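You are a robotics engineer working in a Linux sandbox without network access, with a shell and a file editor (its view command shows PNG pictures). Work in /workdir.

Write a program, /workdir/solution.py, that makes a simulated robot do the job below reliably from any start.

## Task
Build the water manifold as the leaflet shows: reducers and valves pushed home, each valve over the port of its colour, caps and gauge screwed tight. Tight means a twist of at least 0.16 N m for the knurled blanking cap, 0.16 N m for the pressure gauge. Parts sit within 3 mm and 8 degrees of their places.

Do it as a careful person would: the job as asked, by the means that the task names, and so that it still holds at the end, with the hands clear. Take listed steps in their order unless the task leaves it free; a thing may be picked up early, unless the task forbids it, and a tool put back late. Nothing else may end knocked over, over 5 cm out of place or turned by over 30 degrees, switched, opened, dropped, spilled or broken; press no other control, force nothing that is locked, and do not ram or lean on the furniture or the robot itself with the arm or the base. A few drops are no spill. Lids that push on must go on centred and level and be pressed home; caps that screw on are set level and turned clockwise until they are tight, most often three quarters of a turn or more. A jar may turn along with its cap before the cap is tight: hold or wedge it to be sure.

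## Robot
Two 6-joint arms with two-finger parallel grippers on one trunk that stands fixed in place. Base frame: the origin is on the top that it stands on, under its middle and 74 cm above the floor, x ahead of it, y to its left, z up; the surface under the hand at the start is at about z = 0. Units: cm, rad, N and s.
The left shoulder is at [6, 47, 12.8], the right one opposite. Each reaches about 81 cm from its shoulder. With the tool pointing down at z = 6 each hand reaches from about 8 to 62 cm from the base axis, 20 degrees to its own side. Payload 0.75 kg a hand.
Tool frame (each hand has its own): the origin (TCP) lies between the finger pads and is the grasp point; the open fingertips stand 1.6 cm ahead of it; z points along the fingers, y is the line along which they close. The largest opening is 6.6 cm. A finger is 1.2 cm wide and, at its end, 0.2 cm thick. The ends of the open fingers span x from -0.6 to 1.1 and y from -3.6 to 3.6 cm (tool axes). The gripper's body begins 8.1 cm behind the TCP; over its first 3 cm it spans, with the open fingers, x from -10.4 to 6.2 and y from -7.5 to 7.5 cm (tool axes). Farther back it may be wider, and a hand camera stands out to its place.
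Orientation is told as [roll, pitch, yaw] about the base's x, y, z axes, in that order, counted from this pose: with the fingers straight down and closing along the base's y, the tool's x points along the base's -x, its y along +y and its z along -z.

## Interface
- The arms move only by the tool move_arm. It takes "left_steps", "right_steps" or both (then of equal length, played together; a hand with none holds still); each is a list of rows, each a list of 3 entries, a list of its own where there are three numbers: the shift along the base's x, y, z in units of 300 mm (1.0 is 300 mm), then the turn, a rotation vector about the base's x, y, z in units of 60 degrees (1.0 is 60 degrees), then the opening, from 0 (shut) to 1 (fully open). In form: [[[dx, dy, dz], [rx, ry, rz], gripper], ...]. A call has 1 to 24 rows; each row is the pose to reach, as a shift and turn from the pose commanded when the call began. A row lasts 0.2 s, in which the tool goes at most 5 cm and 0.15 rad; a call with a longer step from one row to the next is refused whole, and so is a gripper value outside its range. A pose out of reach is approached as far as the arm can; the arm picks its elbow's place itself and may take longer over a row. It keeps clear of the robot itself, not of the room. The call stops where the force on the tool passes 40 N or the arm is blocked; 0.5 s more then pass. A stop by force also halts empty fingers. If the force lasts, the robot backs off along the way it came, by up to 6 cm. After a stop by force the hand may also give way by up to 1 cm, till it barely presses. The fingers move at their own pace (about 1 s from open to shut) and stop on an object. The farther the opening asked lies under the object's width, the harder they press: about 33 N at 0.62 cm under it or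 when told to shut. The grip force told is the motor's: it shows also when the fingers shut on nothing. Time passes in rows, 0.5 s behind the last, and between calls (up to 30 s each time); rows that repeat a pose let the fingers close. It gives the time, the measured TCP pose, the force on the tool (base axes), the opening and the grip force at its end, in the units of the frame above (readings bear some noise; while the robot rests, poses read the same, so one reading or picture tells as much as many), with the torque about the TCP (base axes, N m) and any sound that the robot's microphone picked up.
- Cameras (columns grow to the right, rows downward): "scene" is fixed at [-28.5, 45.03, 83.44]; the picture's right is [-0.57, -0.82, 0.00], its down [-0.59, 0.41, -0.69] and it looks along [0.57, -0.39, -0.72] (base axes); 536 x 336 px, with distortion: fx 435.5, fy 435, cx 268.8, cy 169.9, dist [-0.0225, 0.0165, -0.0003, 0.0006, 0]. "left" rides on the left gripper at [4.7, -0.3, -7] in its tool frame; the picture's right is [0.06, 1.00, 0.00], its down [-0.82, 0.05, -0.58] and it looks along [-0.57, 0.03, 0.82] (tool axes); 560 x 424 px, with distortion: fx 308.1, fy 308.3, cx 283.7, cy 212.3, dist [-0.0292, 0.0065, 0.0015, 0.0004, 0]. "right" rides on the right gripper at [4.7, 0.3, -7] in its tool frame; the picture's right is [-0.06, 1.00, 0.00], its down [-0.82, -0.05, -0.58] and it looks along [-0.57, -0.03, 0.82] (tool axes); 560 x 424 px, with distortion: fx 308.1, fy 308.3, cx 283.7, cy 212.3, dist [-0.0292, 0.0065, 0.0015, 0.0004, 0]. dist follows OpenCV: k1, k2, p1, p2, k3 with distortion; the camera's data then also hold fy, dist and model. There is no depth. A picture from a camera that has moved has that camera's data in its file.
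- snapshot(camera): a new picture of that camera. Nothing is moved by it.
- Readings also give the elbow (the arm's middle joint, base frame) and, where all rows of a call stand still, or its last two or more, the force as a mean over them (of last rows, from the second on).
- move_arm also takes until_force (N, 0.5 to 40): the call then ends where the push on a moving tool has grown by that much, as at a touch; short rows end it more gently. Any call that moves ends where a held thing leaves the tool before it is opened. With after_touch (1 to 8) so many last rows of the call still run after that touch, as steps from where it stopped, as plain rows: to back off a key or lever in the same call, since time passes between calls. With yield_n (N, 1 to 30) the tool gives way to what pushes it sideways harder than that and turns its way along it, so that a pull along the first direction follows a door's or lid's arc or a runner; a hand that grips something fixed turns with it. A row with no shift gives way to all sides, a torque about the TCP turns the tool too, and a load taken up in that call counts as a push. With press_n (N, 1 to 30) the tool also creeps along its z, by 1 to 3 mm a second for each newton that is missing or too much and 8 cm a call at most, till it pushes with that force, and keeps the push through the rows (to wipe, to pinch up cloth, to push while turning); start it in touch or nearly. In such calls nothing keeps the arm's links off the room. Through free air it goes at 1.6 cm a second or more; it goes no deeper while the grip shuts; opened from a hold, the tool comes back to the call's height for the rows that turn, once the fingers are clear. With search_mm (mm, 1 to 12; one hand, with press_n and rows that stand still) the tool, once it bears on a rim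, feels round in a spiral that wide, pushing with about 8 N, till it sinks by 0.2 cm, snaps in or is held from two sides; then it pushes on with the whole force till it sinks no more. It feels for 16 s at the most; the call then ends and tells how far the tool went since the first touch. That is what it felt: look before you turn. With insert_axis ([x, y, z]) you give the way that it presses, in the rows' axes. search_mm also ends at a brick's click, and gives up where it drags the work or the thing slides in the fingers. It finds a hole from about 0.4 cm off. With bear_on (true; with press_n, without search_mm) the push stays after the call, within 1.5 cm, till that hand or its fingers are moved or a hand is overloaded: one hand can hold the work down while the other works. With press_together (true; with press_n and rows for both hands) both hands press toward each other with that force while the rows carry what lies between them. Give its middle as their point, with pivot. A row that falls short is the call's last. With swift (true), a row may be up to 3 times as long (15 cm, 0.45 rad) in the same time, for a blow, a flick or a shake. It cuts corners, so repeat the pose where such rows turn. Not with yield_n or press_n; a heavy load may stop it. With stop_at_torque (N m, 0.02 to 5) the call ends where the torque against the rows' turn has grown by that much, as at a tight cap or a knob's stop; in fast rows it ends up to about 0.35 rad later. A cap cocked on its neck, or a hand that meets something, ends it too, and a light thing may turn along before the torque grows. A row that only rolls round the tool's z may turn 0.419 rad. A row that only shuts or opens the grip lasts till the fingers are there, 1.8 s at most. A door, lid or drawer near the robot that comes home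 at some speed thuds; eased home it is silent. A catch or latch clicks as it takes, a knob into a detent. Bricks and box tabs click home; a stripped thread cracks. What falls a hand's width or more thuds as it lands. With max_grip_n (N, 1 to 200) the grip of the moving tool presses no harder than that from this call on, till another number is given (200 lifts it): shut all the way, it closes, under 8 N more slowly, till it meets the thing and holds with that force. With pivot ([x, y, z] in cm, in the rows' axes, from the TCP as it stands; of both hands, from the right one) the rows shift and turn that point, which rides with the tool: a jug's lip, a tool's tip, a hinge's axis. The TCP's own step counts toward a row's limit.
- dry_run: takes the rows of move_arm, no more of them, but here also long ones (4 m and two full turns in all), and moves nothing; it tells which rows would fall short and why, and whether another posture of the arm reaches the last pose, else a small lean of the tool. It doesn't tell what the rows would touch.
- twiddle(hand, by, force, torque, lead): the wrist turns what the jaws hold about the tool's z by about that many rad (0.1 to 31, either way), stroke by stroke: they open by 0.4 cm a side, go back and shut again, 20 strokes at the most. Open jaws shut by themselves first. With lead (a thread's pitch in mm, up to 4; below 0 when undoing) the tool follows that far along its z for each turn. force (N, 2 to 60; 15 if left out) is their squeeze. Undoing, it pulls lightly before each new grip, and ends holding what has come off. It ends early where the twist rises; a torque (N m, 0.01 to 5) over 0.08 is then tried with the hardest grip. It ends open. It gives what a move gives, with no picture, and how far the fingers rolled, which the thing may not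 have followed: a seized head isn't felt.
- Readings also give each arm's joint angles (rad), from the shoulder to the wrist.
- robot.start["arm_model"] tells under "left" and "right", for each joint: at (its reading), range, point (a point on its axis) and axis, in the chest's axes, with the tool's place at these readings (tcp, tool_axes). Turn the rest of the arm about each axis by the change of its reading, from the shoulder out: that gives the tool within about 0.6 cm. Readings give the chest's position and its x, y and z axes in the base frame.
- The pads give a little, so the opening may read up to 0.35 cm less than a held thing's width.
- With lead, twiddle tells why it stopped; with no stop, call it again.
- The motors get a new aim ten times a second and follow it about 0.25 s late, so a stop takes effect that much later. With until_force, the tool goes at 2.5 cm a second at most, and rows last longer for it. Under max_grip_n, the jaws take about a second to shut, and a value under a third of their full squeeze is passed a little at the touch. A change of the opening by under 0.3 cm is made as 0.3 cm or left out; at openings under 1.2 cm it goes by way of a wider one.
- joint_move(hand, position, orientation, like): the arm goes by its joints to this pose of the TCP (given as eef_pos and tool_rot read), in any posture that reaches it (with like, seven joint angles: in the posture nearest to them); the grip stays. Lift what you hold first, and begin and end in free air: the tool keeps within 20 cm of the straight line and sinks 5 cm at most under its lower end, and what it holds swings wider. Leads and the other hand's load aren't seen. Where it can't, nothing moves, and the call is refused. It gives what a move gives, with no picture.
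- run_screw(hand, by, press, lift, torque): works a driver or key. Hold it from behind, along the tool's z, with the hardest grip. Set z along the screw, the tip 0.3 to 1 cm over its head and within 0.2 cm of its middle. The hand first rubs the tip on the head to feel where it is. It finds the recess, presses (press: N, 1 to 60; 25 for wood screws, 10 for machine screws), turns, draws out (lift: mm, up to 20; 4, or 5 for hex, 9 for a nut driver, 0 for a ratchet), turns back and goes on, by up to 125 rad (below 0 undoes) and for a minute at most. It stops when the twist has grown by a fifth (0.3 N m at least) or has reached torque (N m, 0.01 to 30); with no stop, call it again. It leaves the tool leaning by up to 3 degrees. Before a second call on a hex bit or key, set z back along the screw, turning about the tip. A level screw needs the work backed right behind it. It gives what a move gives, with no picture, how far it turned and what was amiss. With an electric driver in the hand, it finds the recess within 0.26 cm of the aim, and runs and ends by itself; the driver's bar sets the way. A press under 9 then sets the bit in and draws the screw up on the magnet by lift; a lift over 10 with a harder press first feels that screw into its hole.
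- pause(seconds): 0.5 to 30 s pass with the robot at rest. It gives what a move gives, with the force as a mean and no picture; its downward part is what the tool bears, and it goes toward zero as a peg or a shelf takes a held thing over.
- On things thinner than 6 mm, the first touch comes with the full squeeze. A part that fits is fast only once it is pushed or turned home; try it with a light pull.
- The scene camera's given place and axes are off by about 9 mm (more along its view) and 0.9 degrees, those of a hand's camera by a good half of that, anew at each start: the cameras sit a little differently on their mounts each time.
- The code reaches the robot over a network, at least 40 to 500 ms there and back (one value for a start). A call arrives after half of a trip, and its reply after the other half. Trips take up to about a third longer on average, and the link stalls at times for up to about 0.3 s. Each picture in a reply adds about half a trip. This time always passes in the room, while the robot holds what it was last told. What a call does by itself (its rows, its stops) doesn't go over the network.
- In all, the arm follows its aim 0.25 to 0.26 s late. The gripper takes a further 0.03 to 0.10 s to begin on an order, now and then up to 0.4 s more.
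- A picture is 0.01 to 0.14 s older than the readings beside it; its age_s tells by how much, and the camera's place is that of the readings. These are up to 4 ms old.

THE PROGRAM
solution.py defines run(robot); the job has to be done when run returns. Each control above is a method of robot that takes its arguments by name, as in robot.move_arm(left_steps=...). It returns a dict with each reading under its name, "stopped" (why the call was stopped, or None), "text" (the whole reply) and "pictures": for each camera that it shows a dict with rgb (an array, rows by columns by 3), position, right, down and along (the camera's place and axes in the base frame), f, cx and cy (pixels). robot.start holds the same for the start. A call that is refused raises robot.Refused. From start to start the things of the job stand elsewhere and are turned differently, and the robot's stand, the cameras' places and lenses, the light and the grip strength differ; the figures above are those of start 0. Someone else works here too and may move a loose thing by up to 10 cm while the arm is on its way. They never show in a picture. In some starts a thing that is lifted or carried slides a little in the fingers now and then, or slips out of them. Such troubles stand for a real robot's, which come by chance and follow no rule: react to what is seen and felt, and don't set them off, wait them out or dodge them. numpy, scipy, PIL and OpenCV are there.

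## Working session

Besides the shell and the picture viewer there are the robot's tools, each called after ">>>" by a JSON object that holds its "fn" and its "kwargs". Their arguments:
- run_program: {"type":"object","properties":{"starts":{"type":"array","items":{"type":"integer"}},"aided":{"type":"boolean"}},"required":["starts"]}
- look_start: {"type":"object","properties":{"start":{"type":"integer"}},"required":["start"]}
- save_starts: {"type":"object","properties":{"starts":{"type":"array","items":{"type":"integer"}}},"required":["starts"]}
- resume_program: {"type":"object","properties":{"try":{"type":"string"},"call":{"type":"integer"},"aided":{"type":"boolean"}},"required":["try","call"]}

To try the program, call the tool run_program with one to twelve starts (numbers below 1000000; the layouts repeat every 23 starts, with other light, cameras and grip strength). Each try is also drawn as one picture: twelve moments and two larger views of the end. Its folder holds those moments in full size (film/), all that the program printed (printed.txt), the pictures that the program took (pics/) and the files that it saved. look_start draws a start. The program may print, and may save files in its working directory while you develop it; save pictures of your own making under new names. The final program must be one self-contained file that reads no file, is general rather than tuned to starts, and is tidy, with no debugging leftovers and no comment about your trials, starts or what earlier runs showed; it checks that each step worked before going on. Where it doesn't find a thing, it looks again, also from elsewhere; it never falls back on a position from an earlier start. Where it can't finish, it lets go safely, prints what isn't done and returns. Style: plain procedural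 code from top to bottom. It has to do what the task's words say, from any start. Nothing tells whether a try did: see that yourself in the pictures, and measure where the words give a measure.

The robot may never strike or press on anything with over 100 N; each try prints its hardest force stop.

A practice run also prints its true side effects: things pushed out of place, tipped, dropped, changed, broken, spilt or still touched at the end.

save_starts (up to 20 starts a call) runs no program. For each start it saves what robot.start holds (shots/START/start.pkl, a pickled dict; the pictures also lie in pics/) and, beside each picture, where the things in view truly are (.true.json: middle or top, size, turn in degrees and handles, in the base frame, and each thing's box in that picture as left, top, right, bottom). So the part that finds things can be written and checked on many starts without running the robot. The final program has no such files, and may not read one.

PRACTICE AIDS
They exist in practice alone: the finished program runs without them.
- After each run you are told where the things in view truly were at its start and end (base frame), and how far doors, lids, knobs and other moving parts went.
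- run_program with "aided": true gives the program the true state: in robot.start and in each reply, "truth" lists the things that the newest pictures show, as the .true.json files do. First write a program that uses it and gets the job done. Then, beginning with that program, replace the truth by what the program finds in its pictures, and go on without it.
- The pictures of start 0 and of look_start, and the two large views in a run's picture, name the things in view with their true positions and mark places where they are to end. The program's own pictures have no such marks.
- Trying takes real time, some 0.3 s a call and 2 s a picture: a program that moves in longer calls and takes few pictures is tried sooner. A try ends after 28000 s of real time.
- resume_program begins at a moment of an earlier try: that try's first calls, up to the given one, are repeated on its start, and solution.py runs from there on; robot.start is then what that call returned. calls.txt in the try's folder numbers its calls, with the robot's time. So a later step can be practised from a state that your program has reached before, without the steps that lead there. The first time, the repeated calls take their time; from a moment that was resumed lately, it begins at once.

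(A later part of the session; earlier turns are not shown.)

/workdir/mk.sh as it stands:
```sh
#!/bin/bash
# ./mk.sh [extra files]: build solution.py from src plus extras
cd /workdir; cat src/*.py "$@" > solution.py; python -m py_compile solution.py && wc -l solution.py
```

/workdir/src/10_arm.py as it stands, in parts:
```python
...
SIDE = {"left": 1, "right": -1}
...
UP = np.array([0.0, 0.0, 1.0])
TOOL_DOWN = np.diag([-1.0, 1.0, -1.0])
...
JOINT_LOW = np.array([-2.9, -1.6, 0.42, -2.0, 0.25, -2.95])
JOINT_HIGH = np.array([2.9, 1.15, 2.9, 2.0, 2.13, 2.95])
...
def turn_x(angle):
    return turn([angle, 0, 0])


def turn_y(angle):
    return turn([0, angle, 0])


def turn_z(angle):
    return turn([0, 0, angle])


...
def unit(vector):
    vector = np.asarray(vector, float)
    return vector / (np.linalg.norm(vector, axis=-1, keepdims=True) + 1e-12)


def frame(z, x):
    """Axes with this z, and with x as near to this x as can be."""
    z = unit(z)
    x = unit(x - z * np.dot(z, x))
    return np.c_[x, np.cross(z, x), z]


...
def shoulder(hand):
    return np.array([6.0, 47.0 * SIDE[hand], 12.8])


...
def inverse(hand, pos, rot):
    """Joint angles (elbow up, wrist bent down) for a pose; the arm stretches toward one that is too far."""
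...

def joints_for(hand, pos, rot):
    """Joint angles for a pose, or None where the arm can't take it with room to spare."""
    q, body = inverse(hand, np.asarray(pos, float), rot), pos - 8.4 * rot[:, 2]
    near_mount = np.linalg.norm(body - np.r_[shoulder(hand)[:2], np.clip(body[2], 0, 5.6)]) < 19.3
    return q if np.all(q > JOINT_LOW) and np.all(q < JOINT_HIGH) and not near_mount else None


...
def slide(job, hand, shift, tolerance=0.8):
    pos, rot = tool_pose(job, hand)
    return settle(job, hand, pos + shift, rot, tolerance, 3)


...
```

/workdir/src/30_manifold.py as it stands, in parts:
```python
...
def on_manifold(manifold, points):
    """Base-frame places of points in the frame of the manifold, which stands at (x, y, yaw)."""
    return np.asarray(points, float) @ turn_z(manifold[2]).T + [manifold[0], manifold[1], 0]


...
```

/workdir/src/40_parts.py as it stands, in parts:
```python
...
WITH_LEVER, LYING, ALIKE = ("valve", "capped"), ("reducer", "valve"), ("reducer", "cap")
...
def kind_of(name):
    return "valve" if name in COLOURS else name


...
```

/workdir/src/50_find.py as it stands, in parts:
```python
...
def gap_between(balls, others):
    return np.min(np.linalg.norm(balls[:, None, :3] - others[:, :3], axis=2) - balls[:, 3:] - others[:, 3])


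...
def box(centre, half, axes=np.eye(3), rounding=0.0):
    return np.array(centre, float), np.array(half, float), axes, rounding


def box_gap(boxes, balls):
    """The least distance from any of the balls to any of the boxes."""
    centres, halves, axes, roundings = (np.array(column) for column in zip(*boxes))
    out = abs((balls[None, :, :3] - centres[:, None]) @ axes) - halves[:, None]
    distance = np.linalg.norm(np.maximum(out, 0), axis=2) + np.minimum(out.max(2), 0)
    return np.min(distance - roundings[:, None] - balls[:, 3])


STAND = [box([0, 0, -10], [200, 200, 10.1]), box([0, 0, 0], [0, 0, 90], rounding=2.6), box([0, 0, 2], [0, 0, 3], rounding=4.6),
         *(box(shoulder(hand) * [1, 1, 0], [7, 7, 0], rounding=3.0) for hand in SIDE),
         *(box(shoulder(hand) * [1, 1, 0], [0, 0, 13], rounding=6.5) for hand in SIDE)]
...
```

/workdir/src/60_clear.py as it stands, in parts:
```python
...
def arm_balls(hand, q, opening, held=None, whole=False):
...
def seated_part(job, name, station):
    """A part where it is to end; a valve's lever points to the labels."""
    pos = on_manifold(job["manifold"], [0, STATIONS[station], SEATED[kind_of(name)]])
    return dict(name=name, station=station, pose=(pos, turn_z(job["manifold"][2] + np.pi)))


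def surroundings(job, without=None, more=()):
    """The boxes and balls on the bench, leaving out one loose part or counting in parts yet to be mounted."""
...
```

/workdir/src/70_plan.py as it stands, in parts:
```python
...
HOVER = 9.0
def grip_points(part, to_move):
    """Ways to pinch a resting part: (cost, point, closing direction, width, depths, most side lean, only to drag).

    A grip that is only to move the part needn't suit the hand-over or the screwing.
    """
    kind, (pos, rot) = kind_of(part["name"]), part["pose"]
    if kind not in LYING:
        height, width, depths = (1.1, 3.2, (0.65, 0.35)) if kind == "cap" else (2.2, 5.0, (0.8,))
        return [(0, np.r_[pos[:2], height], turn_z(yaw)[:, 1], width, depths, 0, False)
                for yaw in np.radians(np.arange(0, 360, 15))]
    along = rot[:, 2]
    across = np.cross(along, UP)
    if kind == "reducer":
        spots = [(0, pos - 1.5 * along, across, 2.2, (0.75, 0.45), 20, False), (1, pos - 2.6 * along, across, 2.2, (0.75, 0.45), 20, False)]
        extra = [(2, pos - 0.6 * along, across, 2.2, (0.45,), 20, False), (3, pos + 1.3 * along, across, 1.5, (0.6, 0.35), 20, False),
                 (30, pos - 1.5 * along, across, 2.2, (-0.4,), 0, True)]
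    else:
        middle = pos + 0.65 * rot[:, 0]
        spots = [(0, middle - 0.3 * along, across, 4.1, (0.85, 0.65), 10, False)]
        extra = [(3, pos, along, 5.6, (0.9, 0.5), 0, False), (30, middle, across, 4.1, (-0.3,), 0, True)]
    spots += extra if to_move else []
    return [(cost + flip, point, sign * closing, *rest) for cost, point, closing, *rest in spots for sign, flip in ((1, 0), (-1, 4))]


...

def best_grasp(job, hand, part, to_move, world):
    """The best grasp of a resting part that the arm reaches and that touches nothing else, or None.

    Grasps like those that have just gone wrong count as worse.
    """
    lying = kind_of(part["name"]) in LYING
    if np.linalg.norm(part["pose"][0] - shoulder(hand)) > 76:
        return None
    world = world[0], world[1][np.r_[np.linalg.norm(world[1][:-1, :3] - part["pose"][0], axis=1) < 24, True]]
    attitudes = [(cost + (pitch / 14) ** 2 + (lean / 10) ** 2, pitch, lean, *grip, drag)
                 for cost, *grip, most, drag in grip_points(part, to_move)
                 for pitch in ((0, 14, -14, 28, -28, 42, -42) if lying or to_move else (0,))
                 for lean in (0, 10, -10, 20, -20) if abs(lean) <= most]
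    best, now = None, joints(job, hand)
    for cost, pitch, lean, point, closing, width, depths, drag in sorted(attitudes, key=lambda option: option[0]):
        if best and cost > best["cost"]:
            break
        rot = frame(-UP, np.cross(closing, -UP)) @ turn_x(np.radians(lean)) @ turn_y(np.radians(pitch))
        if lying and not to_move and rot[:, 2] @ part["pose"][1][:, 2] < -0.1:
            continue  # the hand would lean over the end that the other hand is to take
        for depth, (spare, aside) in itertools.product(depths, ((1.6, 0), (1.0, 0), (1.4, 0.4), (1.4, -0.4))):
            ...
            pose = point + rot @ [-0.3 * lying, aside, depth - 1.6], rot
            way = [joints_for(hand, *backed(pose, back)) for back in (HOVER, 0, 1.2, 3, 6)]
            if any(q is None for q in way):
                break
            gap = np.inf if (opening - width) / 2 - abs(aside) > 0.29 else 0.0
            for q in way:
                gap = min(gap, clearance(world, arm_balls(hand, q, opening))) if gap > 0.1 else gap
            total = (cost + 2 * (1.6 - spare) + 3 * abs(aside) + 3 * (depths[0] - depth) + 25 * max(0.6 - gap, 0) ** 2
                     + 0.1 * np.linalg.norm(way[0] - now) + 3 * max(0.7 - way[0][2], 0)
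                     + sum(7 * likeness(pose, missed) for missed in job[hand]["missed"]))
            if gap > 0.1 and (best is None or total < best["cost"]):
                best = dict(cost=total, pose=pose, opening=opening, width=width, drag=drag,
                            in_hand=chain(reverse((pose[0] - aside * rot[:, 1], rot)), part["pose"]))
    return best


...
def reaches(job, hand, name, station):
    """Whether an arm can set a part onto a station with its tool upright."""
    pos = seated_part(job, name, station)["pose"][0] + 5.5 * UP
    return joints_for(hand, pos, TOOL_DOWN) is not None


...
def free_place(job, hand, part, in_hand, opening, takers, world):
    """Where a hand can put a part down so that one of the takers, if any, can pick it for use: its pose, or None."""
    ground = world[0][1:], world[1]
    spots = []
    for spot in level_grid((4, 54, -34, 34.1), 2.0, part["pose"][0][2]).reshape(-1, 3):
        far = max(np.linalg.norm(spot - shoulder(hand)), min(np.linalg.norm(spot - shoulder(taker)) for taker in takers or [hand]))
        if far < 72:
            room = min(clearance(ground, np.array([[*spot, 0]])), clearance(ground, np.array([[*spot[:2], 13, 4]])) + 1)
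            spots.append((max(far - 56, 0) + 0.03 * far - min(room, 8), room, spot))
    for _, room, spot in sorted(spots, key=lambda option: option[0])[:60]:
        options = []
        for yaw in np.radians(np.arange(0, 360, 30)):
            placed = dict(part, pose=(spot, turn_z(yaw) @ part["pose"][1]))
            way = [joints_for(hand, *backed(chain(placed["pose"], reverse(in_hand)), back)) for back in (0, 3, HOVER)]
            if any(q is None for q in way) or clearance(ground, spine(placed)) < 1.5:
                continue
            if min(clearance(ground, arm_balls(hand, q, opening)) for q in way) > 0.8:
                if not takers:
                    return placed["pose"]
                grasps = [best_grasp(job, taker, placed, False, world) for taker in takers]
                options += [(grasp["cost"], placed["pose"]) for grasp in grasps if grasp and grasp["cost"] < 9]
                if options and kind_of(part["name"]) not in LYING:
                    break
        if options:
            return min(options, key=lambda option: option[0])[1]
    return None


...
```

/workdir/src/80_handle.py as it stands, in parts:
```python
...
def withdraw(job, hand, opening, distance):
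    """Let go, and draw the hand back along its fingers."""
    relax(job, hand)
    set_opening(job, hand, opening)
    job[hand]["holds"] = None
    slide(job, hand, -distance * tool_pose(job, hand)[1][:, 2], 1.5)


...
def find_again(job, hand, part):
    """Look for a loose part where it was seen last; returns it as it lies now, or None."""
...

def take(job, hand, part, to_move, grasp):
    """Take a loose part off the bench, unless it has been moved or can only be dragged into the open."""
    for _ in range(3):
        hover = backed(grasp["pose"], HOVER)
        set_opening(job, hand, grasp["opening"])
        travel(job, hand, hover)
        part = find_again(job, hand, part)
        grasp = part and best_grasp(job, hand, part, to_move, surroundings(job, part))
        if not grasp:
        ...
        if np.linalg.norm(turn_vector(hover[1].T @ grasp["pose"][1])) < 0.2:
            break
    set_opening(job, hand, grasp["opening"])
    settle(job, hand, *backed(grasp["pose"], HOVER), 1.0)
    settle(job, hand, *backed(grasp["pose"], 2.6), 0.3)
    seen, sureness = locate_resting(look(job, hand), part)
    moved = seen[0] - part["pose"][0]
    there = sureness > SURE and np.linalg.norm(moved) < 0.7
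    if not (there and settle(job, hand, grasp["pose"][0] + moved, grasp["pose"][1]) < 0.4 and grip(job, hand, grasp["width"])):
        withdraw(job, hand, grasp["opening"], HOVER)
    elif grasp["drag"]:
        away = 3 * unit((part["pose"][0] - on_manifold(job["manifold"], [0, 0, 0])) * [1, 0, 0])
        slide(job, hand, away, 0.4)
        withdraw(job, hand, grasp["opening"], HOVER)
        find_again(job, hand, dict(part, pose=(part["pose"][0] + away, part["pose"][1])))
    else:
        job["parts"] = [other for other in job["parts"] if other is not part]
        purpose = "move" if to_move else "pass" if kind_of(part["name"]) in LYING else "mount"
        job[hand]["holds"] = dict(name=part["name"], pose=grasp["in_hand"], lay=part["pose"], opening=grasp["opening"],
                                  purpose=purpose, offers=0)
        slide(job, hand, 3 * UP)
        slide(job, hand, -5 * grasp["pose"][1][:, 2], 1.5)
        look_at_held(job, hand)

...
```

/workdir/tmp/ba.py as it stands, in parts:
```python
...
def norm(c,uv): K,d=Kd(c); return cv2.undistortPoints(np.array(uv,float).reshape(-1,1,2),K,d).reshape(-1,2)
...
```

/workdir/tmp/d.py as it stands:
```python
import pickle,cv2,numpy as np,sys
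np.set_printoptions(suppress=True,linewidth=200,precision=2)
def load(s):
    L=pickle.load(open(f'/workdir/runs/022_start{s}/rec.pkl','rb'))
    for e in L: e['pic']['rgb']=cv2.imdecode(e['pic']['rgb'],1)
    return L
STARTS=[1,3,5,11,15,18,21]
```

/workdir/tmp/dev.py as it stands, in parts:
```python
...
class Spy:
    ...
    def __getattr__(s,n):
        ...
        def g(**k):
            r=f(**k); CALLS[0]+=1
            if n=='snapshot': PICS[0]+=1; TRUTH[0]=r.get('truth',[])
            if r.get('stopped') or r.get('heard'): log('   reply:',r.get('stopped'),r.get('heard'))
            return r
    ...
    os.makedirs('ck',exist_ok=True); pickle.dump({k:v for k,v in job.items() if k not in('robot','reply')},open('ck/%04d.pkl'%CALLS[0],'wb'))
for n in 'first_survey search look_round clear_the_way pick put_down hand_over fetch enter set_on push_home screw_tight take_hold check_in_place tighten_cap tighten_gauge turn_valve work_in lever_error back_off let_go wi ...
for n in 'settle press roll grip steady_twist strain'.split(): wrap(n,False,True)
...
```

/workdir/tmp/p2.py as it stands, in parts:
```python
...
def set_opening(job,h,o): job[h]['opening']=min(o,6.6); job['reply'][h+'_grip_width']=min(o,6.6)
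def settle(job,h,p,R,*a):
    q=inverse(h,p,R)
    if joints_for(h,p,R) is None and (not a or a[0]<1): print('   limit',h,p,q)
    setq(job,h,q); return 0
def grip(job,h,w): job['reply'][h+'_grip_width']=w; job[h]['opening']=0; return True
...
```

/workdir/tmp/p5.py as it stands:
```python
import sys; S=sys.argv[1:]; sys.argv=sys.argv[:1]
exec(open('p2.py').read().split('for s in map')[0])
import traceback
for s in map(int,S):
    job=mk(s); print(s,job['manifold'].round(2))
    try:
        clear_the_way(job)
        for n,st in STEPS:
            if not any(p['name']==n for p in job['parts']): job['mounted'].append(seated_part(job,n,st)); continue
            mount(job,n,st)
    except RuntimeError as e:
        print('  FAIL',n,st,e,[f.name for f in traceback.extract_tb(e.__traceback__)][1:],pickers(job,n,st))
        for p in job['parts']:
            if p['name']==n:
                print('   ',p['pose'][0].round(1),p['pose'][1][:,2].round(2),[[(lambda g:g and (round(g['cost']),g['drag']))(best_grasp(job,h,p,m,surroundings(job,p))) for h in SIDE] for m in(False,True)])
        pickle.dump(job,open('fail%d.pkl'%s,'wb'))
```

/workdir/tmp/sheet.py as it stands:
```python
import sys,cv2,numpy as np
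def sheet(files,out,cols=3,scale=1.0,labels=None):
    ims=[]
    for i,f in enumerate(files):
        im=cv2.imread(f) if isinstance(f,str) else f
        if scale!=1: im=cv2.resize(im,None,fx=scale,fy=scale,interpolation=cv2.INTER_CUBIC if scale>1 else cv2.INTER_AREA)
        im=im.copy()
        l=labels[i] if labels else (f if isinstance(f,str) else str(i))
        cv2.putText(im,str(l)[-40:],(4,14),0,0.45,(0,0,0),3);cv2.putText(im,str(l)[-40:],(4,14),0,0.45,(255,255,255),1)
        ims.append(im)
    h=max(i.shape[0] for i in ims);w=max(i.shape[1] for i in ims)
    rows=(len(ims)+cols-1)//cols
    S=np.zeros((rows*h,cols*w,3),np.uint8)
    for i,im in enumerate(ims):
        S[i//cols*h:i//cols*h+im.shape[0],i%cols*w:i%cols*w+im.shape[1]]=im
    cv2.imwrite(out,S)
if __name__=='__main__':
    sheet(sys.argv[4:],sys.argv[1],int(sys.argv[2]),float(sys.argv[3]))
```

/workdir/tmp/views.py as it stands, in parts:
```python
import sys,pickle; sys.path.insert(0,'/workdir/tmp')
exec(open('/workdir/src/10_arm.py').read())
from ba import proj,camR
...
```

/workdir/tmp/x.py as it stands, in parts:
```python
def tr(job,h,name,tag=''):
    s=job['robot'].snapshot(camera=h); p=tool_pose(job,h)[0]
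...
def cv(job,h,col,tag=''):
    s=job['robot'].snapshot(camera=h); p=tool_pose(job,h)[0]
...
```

```bash
cd /workdir/tmp && cat p1.py && cat off.py && python -c "
import pickle,numpy as np
W=pickle.load(open('worlds23.pkl','rb'))
print(type(W), len(W))
w=W[0] if isinstance(W,list) else list(W.values())[0]
print(w.keys() if isinstance(w,dict) else type(w))
"
```

```text
from off import *
W=pickle.load(open('worlds23.pkl','rb'))
def mk(s):
    job=newjob(); job.update(W[s]); job['parts']=list(job['parts']); job['reply']={}; job.update(done=[],refuted=[],rounds=0,heard='')
    for h in SIDE:
        job[h].update(opening=6.6,holds=None,missed=[],seat=np.array([4.7,0,-7,0,0,0])); setq(job,h,inverse(h,np.array([22.,38*SIDE[h],27]),TOOL_DOWN)); job['reply'][h+'_grip_width']=6.6
    return job
def setq(job,h,q): job['reply'][h+'_joint angles']=np.insert(q,2,0)
if __name__=='__main__':
  for s in map(int,sys.argv[1:]):
    job=mk(s); t0=time.time(); stacks=[seated_part(job,n,st) for n,st in STEPS]
    print(s,job['manifold'].round(1),[''.join(h[0] for h in SIDE if reaches(job,h,n,st)) for n,st in STEPS])
    o=[]
    for p in job['parts']:
        c=[best_grasp(job,h,p,False,surroundings(job,p,stacks if p['name']!='gauge' else ())) for h in SIDE]
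        t='%s(%d,%d) '%(p['name'][:3],*p['pose'][0][:2])+'/'.join('%.0f'%g['cost'] if g else '-' for g in c)
        if not any(g and g['cost']<16 for g in c):
            c=[best_grasp(job,h,p,True,surroundings(job,p)) for h in SIDE]; t+=' MOVE '+'/'.join('%.0f'%g['cost'] if g else '-' for g in c)
        o.append(t)
    print('   ',', '.join(o),'%.0fs'%(time.time()-t0))
from d import *
import glob,time
from sheet import sheet
for f in sorted(glob.glob('/workdir/src/*.py')): exec(compile(open(f).read(),f,'exec'))
class Fake:
    def snapshot(s,camera): return dict(pictures={camera:s.pic})
def newjob(): return dict({h:dict(offset=np.zeros(6),mount=np.zeros(6),gain=np.ones(3),grip=1.) for h in SIDE},robot=Fake(),mounted=[])
def views_of(job,L):
    V=[]
    for e in L:
        job['reply']=e['r']; job['robot'].pic=e['pic']; V.append((look if 'seat' in job[e['h']] else take_picture)(job,e['h']))
    return V
def img(v): return np.clip(v['rgb'][:,:,::-1],0,255).astype(np.uint8).copy()
def ready(s):
    L=load(s); job=newjob(); job.update(pickle.load(open('/workdir/tmp/cal.pkl','rb'))[s]); return L,job,views_of(job,L)
def dots(im,uv,col=(255,0,255),k=1,r=20):
    for u in uv: cv2.circle(im,tuple(int(t) for t in ((np.clip(u,-999,2000)+.5)*k-.5)*16),r,col,-1,16,4)
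    return im
def tkind(t):
    n=t['name']; return 'reducer' if 'reducer' in n else 'valve' if 'valve' in n else 'cap' if 'blanking' in n else 'gauge' if 'gauge' in n else None
def tpose(t):
    k=tkind(t); c=np.array(t['centre']); y=np.radians(t['yaw'])
    if k=='valve': return resting_pose(k,c-.63*turn_z(y)[:,0],y-np.pi/2)
    return resting_pose(k,c,y)
def target(e,v):
    p,R=v['tool']; return min([t for t in e['truth'] if tkind(t)],key=lambda t:np.linalg.norm(t['centre']-(p+9.5*R[:,2])))
def crop(v,kind,pose,k=3,half=60):
    P,T,vis=part_outline(kind,*pose,v); im=dots(cv2.resize(img(v),None,fx=k,fy=k,interpolation=cv2.INTER_CUBIC),project(v,P[vis]),k=k)
    c=(project(v,pose[0])*k).astype(int); return cv2.getRectSubPix(im,(int(2*half*k),int(2*half*k)),(float(c[0]),float(c[1])))
def tname(t): k=tkind(t); return t['name'].split()[0] if k=='valve' else k
def truths(L):
    T={}
    for e in L:
        for t in e['truth']:
            if tkind(t): T[t['name'],tuple(np.round(t['centre']))]=t
    return list(T.values())
def mapimg(m):
    C=dict(blue=(255,60,0),green=(0,200,0),red=(0,0,255),copper=(0,110,220),gold=(0,230,230),white=(255,255,255),wood=(70,90,110))
    im=sum(np.nan_to_num(m[k])[...,None]*np.array(c) for k,c in C.items()); im[np.isnan(m['wood'])]=(90,0,90); return np.clip(im,0,255).astype(np.uint8)[::-1,::-1].copy()
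def rigid(A,B):
    a,b=A[:,:2]-A[:,:2].mean(0),B[:,:2]-B[:,:2].mean(0); t=np.arctan2(np.sum(a[:,0]*b[:,1]-a[:,1]*b[:,0]),np.sum(a*b)); R=turn_z(t); return R,(B.mean(0)-R@A.mean(0))*[1,1,0]
def boxdraw(im,boxes,cell=.25):
    g=level_grid(BENCH,cell,0)
    for z,col in((.5,(255,0,255)),(15,(255,255,0))):
        P=np.c_[(g+z*UP).reshape(-1,3),np.zeros(g.size//3)]; m=np.zeros(len(P),bool)
        for c,hf,ax,r in boxes: m|=np.linalg.norm(np.maximum(abs((P[:,:3]-c)@ax)-hf,0),axis=1)<=r
        cv2.drawContours(im,cv2.findContours(m.reshape(g.shape[:2])[::-1,::-1].astype(np.uint8).copy(),cv2.RETR_LIST,cv2.CHAIN_APPROX_NONE)[0],-1,col,1)
    return im
<class 'dict'> 23
dict_keys(['parts', 'scenery', 'manifold'])
```

```bash
cd /workdir && python - <<'E'
import re
p='src/70_plan.py'; s=open(p).read()
s=s.replace('''                 (30, pos - 1.5 * along, across, 2.2, (-0.4,), 0, True)]
''','''                 (30, pos - 1.5 * along, across, 2.2, (-0.4,), 0, True)]
        extra += [(32, pos - 1.5 * along, turn_z(skew) @ across, 4.4, (0.6,), 0, True) for skew in (0.8, -0.8)]
''')
s=s.replace('''                 for pitch in ((0, 14, -14, 28, -28, 42, -42) if lying or to_move else (0,))
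                 for lean in (0, 10, -10, 20, -20) if abs(lean) <= most]''','''                 for pitch in range(-56, 57, 14) if abs(pitch) <= (56 if to_move else 42 if lying else 0)
                 for lean in range(-most, most + 1, 10)]''')
s=s.replace('''    pos = seated_part(job, name, station)["pose"][0] + 5.5 * UP
''','''    pos = seated_part(job, name, station)["pose"][0] + (7.5 if kind_of(name) in LYING else 5.5) * UP
''')
open(p,'w').write(s)
p='src/80_handle.py'; s=open(p).read()
s=s.replace('''    if not (there and settle(job, hand, grasp["pose"][0] + moved, grasp["pose"][1]) < 0.4 and grip(job, hand, grasp["width"])):
        withdraw(job, hand, grasp["opening"], HOVER)
    elif grasp["drag"]:
        away = 3 * unit((part["pose"][0] - on_manifold(job["manifold"], [0, 0, 0])) * [1, 0, 0])
        slide(job, hand, away, 0.4)
        withdraw(job, hand, grasp["opening"], HOVER)
        find_again(job, hand, dict(part, pose=(part["pose"][0] + away, part["pose"][1])))
''','''    there = there and settle(job, hand, grasp["pose"][0] + moved, grasp["pose"][1]) < 0.4
    if there and grasp["drag"]:
        drag(job, hand, part, grasp)
    elif not (there and grip(job, hand, grasp["width"])):
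        withdraw(job, hand, grasp["opening"], HOVER)
''')
s=s.replace('''def take(job, hand, part, to_move, grasp):''','''def drag(job, hand, part, grasp):
    """Pinch a part that lies too close to the arm's foot or to the manifold, and pull it a little away from there."""
    pos, rot = part["pose"]
    outward = (pos - shoulder(hand)) * [1, 1, 0]
    away = 3 * unit(outward if np.linalg.norm(outward) < 20 else (pos - on_manifold(job["manifold"], [0, 0, 0])) * [1, 0, 0])
    set_opening(job, hand, 0)
    slide(job, hand, away, 0.4)
    withdraw(job, hand, grasp["opening"], HOVER)
    find_again(job, hand, dict(part, pose=(pos + away, rot)))


def take(job, hand, part, to_move, grasp):''')
s=s.replace('''def best_grasp''','''def best_grasp''')
open(p,'w').write(s)
import pickle,numpy as np
W=pickle.load(open('tmp/worlds23.pkl','rb'))
for k,w in W.items():
    m=w['manifold']; x=min((18,23,28),key=lambda v:abs(v-m[0])); y=min((-6,-1,4,9),key=lambda v:abs(v-m[1]))
    if k==16: x,y=23,4
    print(k,m.round(1),(x,y),end=' | ')
    w['manifold']=np.array([x,y,0.])
pickle.dump(W,open('tmp/worlds23.pkl','wb'))
E
cd tmp; sed -i 's/^G\[.put_down.\]=put_down/G["put_down"]=put_down\ndef drag(job,h,part,g):\n    pos,rot=part["pose"]; o=(pos-shoulder(h))*[1,1,0]; a=3*unit(o if np.linalg.norm(o)<20 else (pos-on_manifold(job["manifold"],[0,0,0]))*[1,0,0]); print("   drag",part["name"],pos.round(1),a.round(1),g["width"],round(g["cost"])); part["pose"]=(pos+a,rot); G["withdraw"](job,h,g["opening"],HOVER)\nG["drag"]=drag/' p2.py; (python p5.py 1 15 7 > o1.txt 2>&1 &  python p5.py 9 16 19 20 > o2.txt 2>&1; wait); cat o1.txt o2.txt
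```

```text
0 [27.5 -1.8  0. ] (28, -1) | 1 [28.1 -1.4 -0. ] (28, -1) | 2 [27.2  0.8  0. ] (28, -1) | 3 [28.8 -0.8  0. ] (28, -1) | 4 [28.   7.5  0. ] (28, 9) | 5 [28.4  8.7 -0. ] (28, 9) | 6 [25.  -2.5  0. ] (23, -1) | 7 [28.  -2.2  0. ] (28, -1) | 8 [30.2 12.8  0. ] (28, 9) | 9 [26.8 -1.8  0. ] (28, -1) | 10 [25.  2.  0.] (23, 4) | 11 [22.6 -5.7 -0. ] (23, -6) | 12 [28.   3.2  0. ] (28, 4) | 13 [27.5  9.5  0. ] (28, 9) | 14 [29.  10.5  0. ] (28, 9) | 15 [17.5  9.4  0. ] (18, 9) | 16 [19.2  3.2  0. ] (23, 4) | 17 [24.2  4.   0. ] (23, 4) | 18 [28.4  8.7 -0. ] (28, 9) | 19 [30.8  0.8  0. ] (28, -1) | 20 [26.  -0.2  0. ] (28, -1) | 21 [28.3 -0.7  0. ] (28, -1) | 22 [27.  -6.5  0. ] (28, -6) | 1 [28. -1.  0.]
   moved yellow [20. -5.] [  6. -28.] right ['right', 'left']
   moved reducer [ 8. 31.] [14. 28.] left ['left', 'right']
   moved gauge [36. 18.] [14.  0.] left ['right']
   moved reducer [45. 14.] [14.  0.] left ['right']
   moved reducer [14. 28.] [14.  0.] left ['right']
   moved red [ 41. -36.] [14.  0.] right ['left']
  FAIL cap red the cap can't be gripped where it lies ['mount', 'fetch'] ['right']
    [ 18.6 -46.6   0.8] [0. 0. 1.] [[None, None], [None, None]]
15 [18.  9.  0.]
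   moved cap [21. 37.] [30. 18.] left ['left', 'right']
   moved reducer [ 6. 13.] [30.  2.] left ['right']
   moved reducer [ 8. 25.] [30.  2.] left ['right']
  FAIL reducer red the reducer can't be gripped where it lies ['mount', 'fetch'] ['right', 'left']
    [12.2 34.   1.1] [0.97 0.26 0.  ] [[None, None], [None, None]]
7 [28. -1.  0.]
   moved gauge [43.  2.] [18.  4.] left ['right']
   moved reducer [32. 43.] [14. -2.] left ['right']
   moved red [  7. -23.] [14.  0.] right ['left']
9 [28. -1.  0.]
   moved reducer [46. 32.] [14.  0.] left ['right']
   moved red [37. -8.] [14.  0.] right ['left']
16 [23.  4.  0.]
   moved cap [ 17. -33.] [  6. -28.] right ['left', 'right']
   moved reducer [29. 38.] [10.  8.] left ['right']
19 [28. -1.  0.]
   moved reducer [20.  4.] [  4. -28.] right ['left', 'right']
   moved red [ 44. -19.] [14.  0.] right ['left']
20 [28. -1.  0.]
   moved green [20. -9.] [  6. -28.] right ['right']
   moved cap [48.  5.] [ 4. 24.] left ['left', 'right']
   moved reducer [11. 31.] [14. 28.] left ['left', 'right']
   moved reducer [14. 28.] [14. -6.] left ['right']
   moved reducer [50. 32.] [14. -6.] left ['right']
   moved red [ 49. -34.] [14. -6.] right ['left']
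   moved cap [ 4. 24.] [14.  0.] left ['right']
```

```bash
cd /workdir/tmp && cat > p6.py <<'E'
from p1 import *
for s,h,name in((1,'right','cap'),(15,'left','reducer')):
    job=pickle.load(open('fail%d.pkl'%s,'rb')); part=min([p for p in job['parts'] if p['name']==name],key=lambda p:np.linalg.norm(p['pose'][0]-shoulder(h)))
    world=surroundings(job,part); lying=name=='reducer'; rows=[]
    for cost,point,closing,width,depths,most,drag in grip_points(part,True):
      for pitch in range(-56,57,14):
        for lean in range(-most,most+1,10):
          rot=frame(-UP,np.cross(closing,-UP))@turn_x(np.radians(lean))@turn_y(np.radians(pitch))
          for depth in depths:
            pose=point+rot@[-0.3*lying,0,depth-1.6],rot; body=pose[0]-8.4*rot[:,2]
            d=np.linalg.norm(body-np.r_[shoulder(h)[:2],np.clip(body[2],0,5.6)]); q=inverse(h,*pose); B=arm_balls(h,q,min(width+1,6.6))
            rows.append((d,cost,pitch,lean,depth,bool(np.all(q>JOINT_LOW) and np.all(q<JOINT_HIGH)),box_gap(world[0][:1],B[:16]),box_gap(world[0][:1],B[16:]),box_gap(world[0][1:],B),gap_between(B,world[1]),q.round(2)))
    print(s,part['pose'][0])
    for r in sorted(rows,key=lambda r:-r[0])[:16]: print(*[round(x,2) if isinstance(x,float) else x for x in r])
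E
python p6.py
```

```text
1 [ 18.6 -46.6   0.8]
20.62 0 56 0 0.35 True 0.54 -2.31 2.09 20.99 [0.01 0.34 2.29 0.01 1.49 0.01]
20.62 0 -56 0 0.35 False 0.08 0.22 2.27 20.99 [ 0.01  0.34  2.29  0.01  1.49 -3.14]
20.5 0 56 0 0.35 True 0.54 -2.31 1.56 18.81 [ 0.17  0.33  2.3  -0.08  1.48 -0.05]
20.5 0 -56 0 0.35 False 0.08 0.22 1.71 18.81 [ 0.17  0.33  2.3  -0.08  1.48  3.09]
20.42 0 -56 0 0.35 False 0.08 0.22 1.71 23.19 [-0.14  0.33  2.31  0.1   1.48 -3.08]
20.42 0 56 0 0.35 True 0.54 -2.31 1.56 23.19 [-0.14  0.33  2.31  0.1   1.48  0.06]
20.37 0 56 0 0.65 True 0.37 -2.48 1.8 21.0 [0.01 0.34 2.3  0.01 1.48 0.01]
20.37 0 -56 0 0.65 False -0.09 0.05 1.99 21.0 [ 0.01  0.34  2.3   0.01  1.48 -3.14]
20.24 0 56 0 0.65 True 0.37 -2.48 1.27 18.9 [ 0.17  0.33  2.31 -0.08  1.47 -0.05]
20.24 0 -56 0 0.65 False -0.09 0.05 1.44 18.9 [ 0.17  0.33  2.31 -0.08  1.47  3.1 ]
20.16 0 -56 0 0.65 False -0.09 0.05 1.44 23.13 [-0.14  0.33  2.32  0.1   1.47 -3.08]
20.16 0 56 0 0.65 True 0.37 -2.48 1.27 23.13 [-0.14  0.33  2.32  0.1   1.47  0.06]
20.04 0 56 0 0.35 True 0.54 -2.31 1.1 17.47 [ 0.32  0.32  2.33 -0.17  1.46 -0.1 ]
20.04 0 -56 0 0.35 False 0.08 0.22 1.21 17.47 [ 0.32  0.32  2.33 -0.17  1.46  3.04]
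19.88 0 -56 0 0.35 False 0.08 0.22 1.21 25.68 [-0.29  0.32  2.34  0.19  1.46 -3.03]
19.88 0 56 0 0.35 True 0.54 -2.31 1.1 25.68 [-0.29  0.32  2.34  0.19  1.46  0.11]
15 [12.2 34.   1.1]
20.97 36 56 0 0.6 True 0.15 -2.7 -3.45 -0.83 [0.85 0.34 2.31 0.26 1.45 0.14]
20.68 32 -56 0 0.6 False 0.19 0.33 -1.27 -0.51 [ 0.85  0.32  2.32  0.26  1.46 -2.99]
20.36 32 56 0 0.6 True 0.15 -2.7 0.19 2.75 [ 1.7   0.33  2.34 -0.31  1.42 -0.17]
20.1 36 -56 0 0.6 False 0.19 0.33 0.02 2.64 [ 1.7   0.3   2.35 -0.32  1.43  2.97]
20.0 7 56 -20 0.35 True -0.16 -2.87 0.71 2.09 [0.43 0.34 2.37 0.4  1.42 0.61]
19.95 3 -56 20 0.35 True -0.13 -0.06 0.85 2.39 [ 0.45  0.32  2.37  0.41  1.43 -2.52]
19.83 7 56 -20 0.6 True -0.29 -3.0 0.49 2.17 [0.44 0.34 2.37 0.4  1.41 0.61]
19.8 36 42 0 0.6 True 0.15 0.47 -0.57 0.42 [0.88 0.15 2.41 0.24 1.29 0.19]
19.78 3 -56 20 0.6 True -0.26 -0.19 0.64 2.47 [ 0.45  0.32  2.38  0.41  1.42 -2.52]
19.76 7 42 -20 0.35 True -0.11 0.11 0.84 2.72 [0.55 0.17 2.42 0.33 1.31 0.74]
19.68 3 -42 20 0.35 True -0.09 0.1 0.96 2.29 [ 0.57  0.16  2.42  0.34  1.32 -2.39]
19.6 7 42 -20 0.6 True -0.29 -0.07 0.59 2.63 [0.56 0.18 2.42 0.33 1.3  0.74]
19.52 3 -42 20 0.6 True -0.26 -0.07 0.73 2.2 [ 0.57  0.16  2.43  0.34  1.31 -2.39]
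19.46 32 -42 0 0.6 True 0.18 0.46 -0.95 0.87 [ 0.89  0.13  2.43  0.24  1.3  -2.94]
19.43 7 28 -20 0.35 True -0.04 0.27 0.13 0.82 [0.71 0.03 2.47 0.23 1.21 0.91]
19.33 3 -28 20 0.35 True -0.03 0.26 0.05 0.46 [ 0.73  0.02  2.47  0.24  1.21 -2.22]
```

```bash
cd /workdir && ls shots | tr '\n' ' '; ls shots/15 shots/15/pics; ls runs | tail -30 | tr '\n' ' '; python - <<'E'
import json,glob
for f in glob.glob('/workdir/shots/15/pics/*scene*.true.json'):
    d=json.load(open(f)); 
    for t in (d if isinstance(d,list) else d.get('things',d)): print(t['name'],t.get('centre'),t.get('yaw'))
E
```

```text
0 1 10 11 12 13 14 15 16 17 18 19 2 20 21 22 23 24 25 26 27 28 29 3 30 31 32 33 34 35 36 37 38 39 4 5 6 7 8 9 shots/15:
pics
start.pkl

shots/15/pics:
000_left.json
000_left.png
000_left.true.json
000_right.json
000_right.png
000_right.true.json
000_scene.json
000_scene.png
000_scene.true.json
029_start11 030_start11 031_start11 032_start11 033_start11 034_start11 035_start11 036_start0 036_start1 036_start2 036_start3 036_start4 036_start5 036_start6 036_start7 037_start1 038_start11 039_start11 040_start0 040_start10 040_start12 040_start13 040_start14 040_start15 040_start16 040_start17 040_start2 040_start4 040_start8 040_start9 copper reducer [9.0, 24.9, 1.1] 15.0
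blue valve [14.9, -17.6, 1.2] -73.0
knurled blanking cap [29.5, 26.3, 0.8] 121.0
copper reducer [12.9, 33.8, 1.1] 14.0
green valve [5.8, -24.3, 1.2] -32.0
knurled blanking cap [22.2, 37.0, 0.8] 34.0
copper reducer [27.6, 3.1, 1.1] 126.0
yellow valve [36.4, 7.7, 1.2] 42.0
knurled blanking cap [38.2, -1.2, 0.8] -12.0
copper reducer [6.4, 12.8, 1.1] -132.0
red valve [26.0, -15.6, 1.2] -179.0
knurled blanking cap [28.8, -4.7, 0.8] -141.0
pressure gauge [36.1, 25.8, 1.6] 97.0
sink trap carton [58.0, -36.0, 5.0] -97.0
```

```bash
cd /workdir && python - <<'E'
import cv2,numpy as np
a=cv2.imread('shots/15/pics/000_scene.png'); b=cv2.imread('shots/1/pics/000_scene.png')
cv2.imwrite('tmp/a.png',np.vstack([cv2.resize(a,None,fx=2,fy=2,interpolation=cv2.INTER_CUBIC),cv2.resize(b,None,fx=2,fy=2,interpolation=cv2.INTER_CUBIC)]))
E
grep -n -i "gripped\|giving\|mishap" runs/040_start15/printed.txt | head; grep -n "stock" runs/040_start15/out.txt | head -3 | cut -c1-400
```

```text
3:  36   60.1   stock [16.75  9.58  0.02] 14 gre(5,-24)0.93 blu(14,-17)0.90 red(26,-15)0.84 red(11,34)0.80 red(7,25)0.76 red(26,4)0.76 yel(35,8)0.74 red(5,13)0.71 gau(34,26)0.70 cap(28,27)0.68 cap(28,-4)0.63 cap(20,37)0.62 cap(37,-0)0.55
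7:  67  144.7   stock [17.46  9.35  0.01] 14 gre(5,-24)0.95 blu(14,-17)0.93 red(26,-15)0.86 gau(35,26)0.83 red(12,34)0.83 red(27,4)0.80 red(8,25)0.79 yel(36,7)0.78 cap(29,27)0.76 red(6,13)0.75 cap(21,37)0.74 cap(28,-4)0.68 cap(38,-1)0.61
```

View /workdir/tmp/a.png

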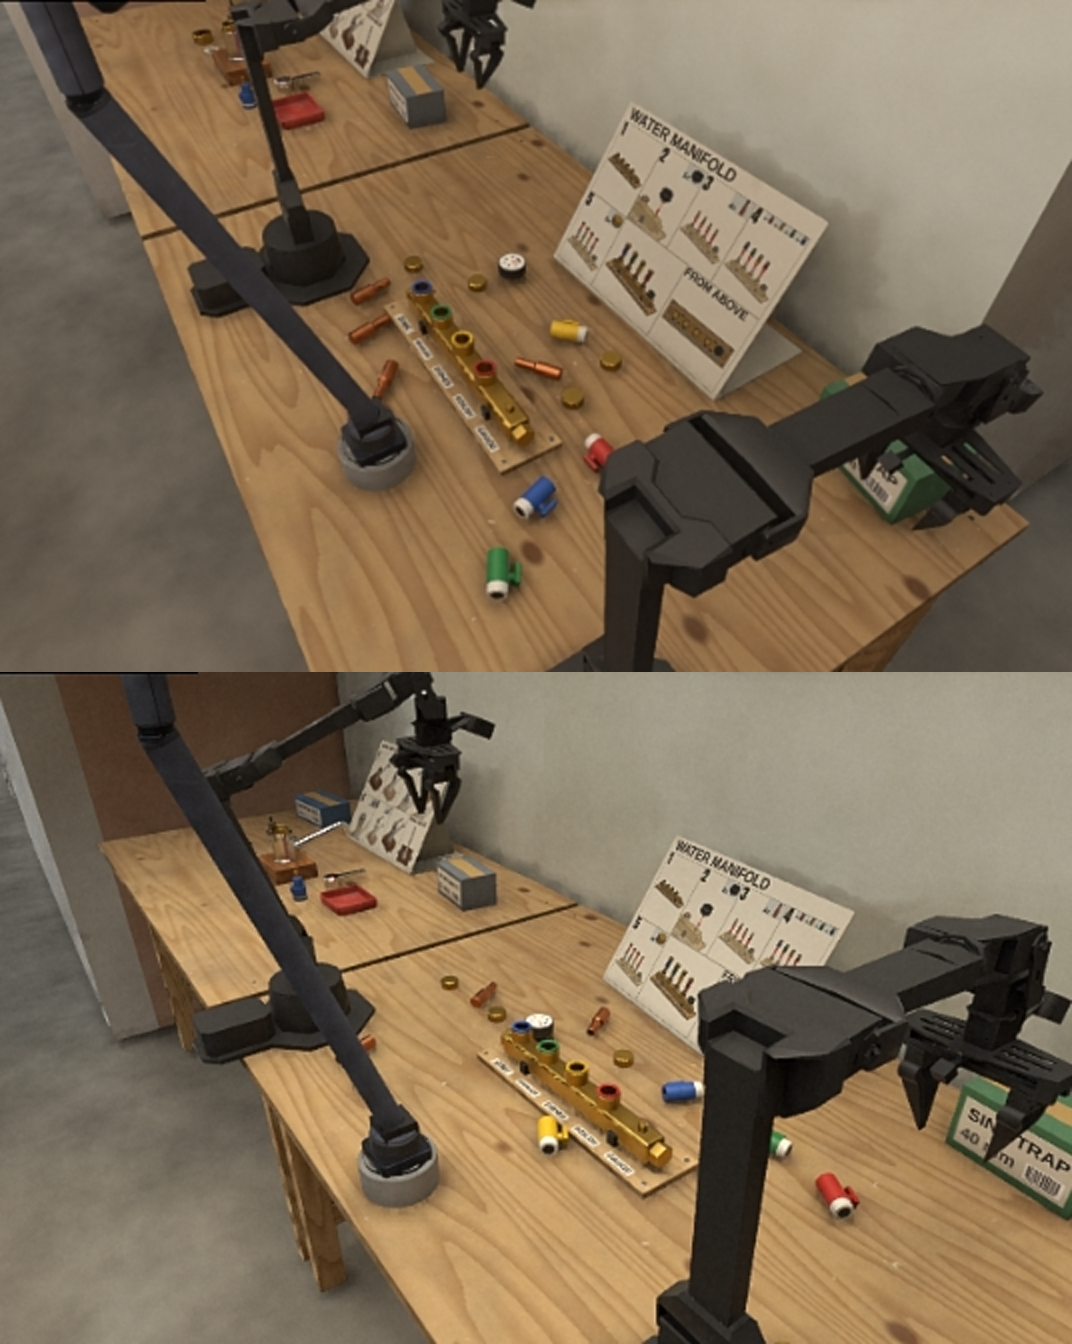

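```bash
cd /workdir && python - <<'E'
p='src/70_plan.py'; s=open(p).read()
s=s.replace('''                 for pitch in range(-56, 57, 14) if abs(pitch) <= (56 if to_move else 42 if lying else 0)
''','''                 for pitch in (0, 14, -14, 28, -28, 42, -42, 45, -45, 49, -49)[:11 if to_move else 7 if lying else 1]
''')
open(p,'w').write(s)
p='src/50_find.py'; s=open(p).read()
s=s.replace('''*(box(shoulder(hand) * [1, 1, 0], [7, 7, 0], rounding=3.0) for hand in SIDE),''','''*(box(shoulder(hand) * [1, 1, 0] - 2.5 * UP, [7, 7, 0], rounding=4.0) for hand in SIDE),''')
open(p,'w').write(s)
E
cd tmp; cat > p7.py <<'E'
from p1 import *
for s,h,name in((1,'right','cap'),(15,'left','reducer')):
    job=pickle.load(open('fail%d.pkl'%s,'rb')); job['scenery'][:len(STAND)]=STAND; part=min([p for p in job['parts'] if p['name']==name],key=lambda p:np.linalg.norm(p['pose'][0]-shoulder(h)))
    p0=part['pose'][0].copy(); o=unit((p0-shoulder(h))*[1,1,0])
    for d in(-1,-.5,0,.5,1,2):
        part['pose']=(p0+d*o,part['pose'][1]); t0=time.time()
        g=best_grasp(job,h,part,True,surroundings(job,part)); print(s,np.linalg.norm((part['pose'][0]-shoulder(h))[:2]).round(1),g and (round(g['cost']),g['drag'],g['width'],g['opening'],g['pose'][1][:,2].round(2)),round(time.time()-t0,1))
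E
python p7.py
```

```text
1 11.6 None 0.2
1 12.1 None 0.2
1 12.6 (12, False, 3.2, 4.800000000000001, array([-0.71,  0.  , -0.71])) 0.2
1 13.1 (10, False, 3.2, 4.800000000000001, array([-0.65, -0.17, -0.74])) 0.2
1 13.6 (10, False, 3.2, 4.800000000000001, array([-0.65, -0.17, -0.74])) 0.2
1 14.6 (5, False, 3.2, 4.800000000000001, array([-0.47,  0.  , -0.88])) 0.1
15 13.4 None 0.4
15 13.9 None 0.3
15 14.4 (53, True, 4.4, 6.0, array([ 0.37,  0.66, -0.66])) 0.4
15 14.9 (46, True, 4.4, 6.0, array([ 0.33,  0.58, -0.74])) 0.5
15 15.4 (24, False, 1.5, 2.9, array([-0.76, -0.09, -0.65])) 0.6
15 16.4 (14, False, 1.5, 2.9, array([-0.49,  0.03, -0.87])) 0.7
```

```bash
cd /workdir && python - <<'E'
p='src/10_arm.py'; s=open(p).read()
s=s.replace('''def joints_for(hand, pos, rot):
    """Joint angles for a pose, or None where the arm can't take it with room to spare."""
    q, body = inverse(hand, np.asarray(pos, float), rot), pos - 8.4 * rot[:, 2]
    near_mount = np.linalg.norm(body - np.r_[shoulder(hand)[:2], np.clip(body[2], 0, 5.6)]) < 19.3
    return q if np.all(q > JOINT_LOW) and np.all(q < JOINT_HIGH) and not near_mount else None
''','''def room_to_foot(hand, pos, rot):
    """How much nearer to the arm's own foot the robot would let the gripper's body come, at most."""
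    body = pos - 8.4 * rot[:, 2]
    return np.linalg.norm(body - np.r_[shoulder(hand)[:2], np.clip(body[2], 0, 5.6)]) - 18.3


def joints_for(hand, pos, rot):
    """Joint angles for a pose, or None where the arm can't take it."""
    q = inverse(hand, np.asarray(pos, float), rot)
    return q if np.all(q > JOINT_LOW) and np.all(q < JOINT_HIGH) and room_to_foot(hand, pos, rot) > 0 else None
''')
open(p,'w').write(s)
p='src/70_plan.py'; s=open(p).read()
s=s.replace('''                     + 0.1 * np.linalg.norm(way[0] - now) + 3 * max(0.7 - way[0][2], 0)
''','''                     + 0.1 * np.linalg.norm(way[0] - now) + 3 * max(0.7 - way[0][2], 0) + 25 * max(1 - room_to_foot(hand, *pose), 0)
''')
s=s.replace('''        if far < 72:''','''        if far < 72 and room_to_foot(hand, spot, TOOL_DOWN) > 2:''')
open(p,'w').write(s)
E
cd tmp; python p7.py; (python p5.py 1 > o1.txt 2>&1 &  python p5.py 15 > o2.txt 2>&1; wait); cat o1.txt o2.txt
```

```text
1 11.6 (30, False, 3.2, 4.800000000000001, array([-0.71,  0.  , -0.71])) 0.2
1 12.1 (18, False, 3.2, 4.800000000000001, array([-0.71,  0.  , -0.71])) 0.3
1 12.6 (11, False, 3.2, 4.800000000000001, array([-0.67,  0.  , -0.74])) 0.3
1 13.1 (10, False, 3.2, 4.800000000000001, array([-0.65, -0.17, -0.74])) 0.2
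1 13.6 (10, False, 3.2, 4.800000000000001, array([-0.65, -0.17, -0.74])) 0.3
1 14.6 (5, False, 3.2, 4.800000000000001, array([-0.47,  0.  , -0.88])) 0.2
15 13.4 (66, True, 4.4, 5.800000000000001, array([ 0.33,  0.58, -0.74])) 0.4
15 13.9 (54, True, 4.4, 5.800000000000001, array([ 0.33,  0.58, -0.74])) 0.5
15 14.4 (33, False, 1.5, 2.5, array([-0.76, -0.09, -0.65])) 0.5
15 14.9 (24, False, 1.5, 2.5, array([-0.71, -0.06, -0.7 ])) 0.7
15 15.4 (20, False, 1.5, 3.1, array([-0.49,  0.03, -0.87])) 1.1
15 16.4 (14, False, 1.5, 2.9, array([-0.49,  0.03, -0.87])) 1.0
1 [28. -1.  0.]
   moved yellow [20. -5.] [ 12. -28.] right ['right', 'left']
   moved cap [ 19. -47.] [ 24. -34.] right ['left', 'right']
   moved reducer [ 8. 31.] [14. 28.] left ['left', 'right']
   moved gauge [36. 18.] [14.  0.] left ['right']
   moved reducer [45. 14.] [14.  0.] left ['right']
   moved reducer [14. 28.] [14.  0.] left ['right']
   moved red [ 41. -36.] [14.  0.] right ['left']
   moved cap [42.  3.] [14.  0.] left ['right']
15 [18.  9.  0.]
   moved reducer [12. 34.] [40. 34.] left ['left', 'right']
   moved reducer [ 6. 13.] [30.  2.] left ['right']
   moved reducer [ 8. 25.] [30.  2.] left ['right']
   moved yellow [36.  7.] [30.  4.] left ['right']
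```

```bash
cd /workdir && python - <<'E'
p='tmp/dev.py'; s=open(p).read()
s=s.replace('''            r=f(**k); CALLS[0]+=1
''','''            r=f(**k); CALLS[0]+=1
            if r.get('clock',0)>3300: raise TimeoutError('dev abort')
''')
s=s.replace("pick put_down","pick drag put_down")
open(p,'w').write(s)
E
./mk.sh tmp/dev.py tmp/x.py tmp/e.py
```

```text
1933 solution.py
```

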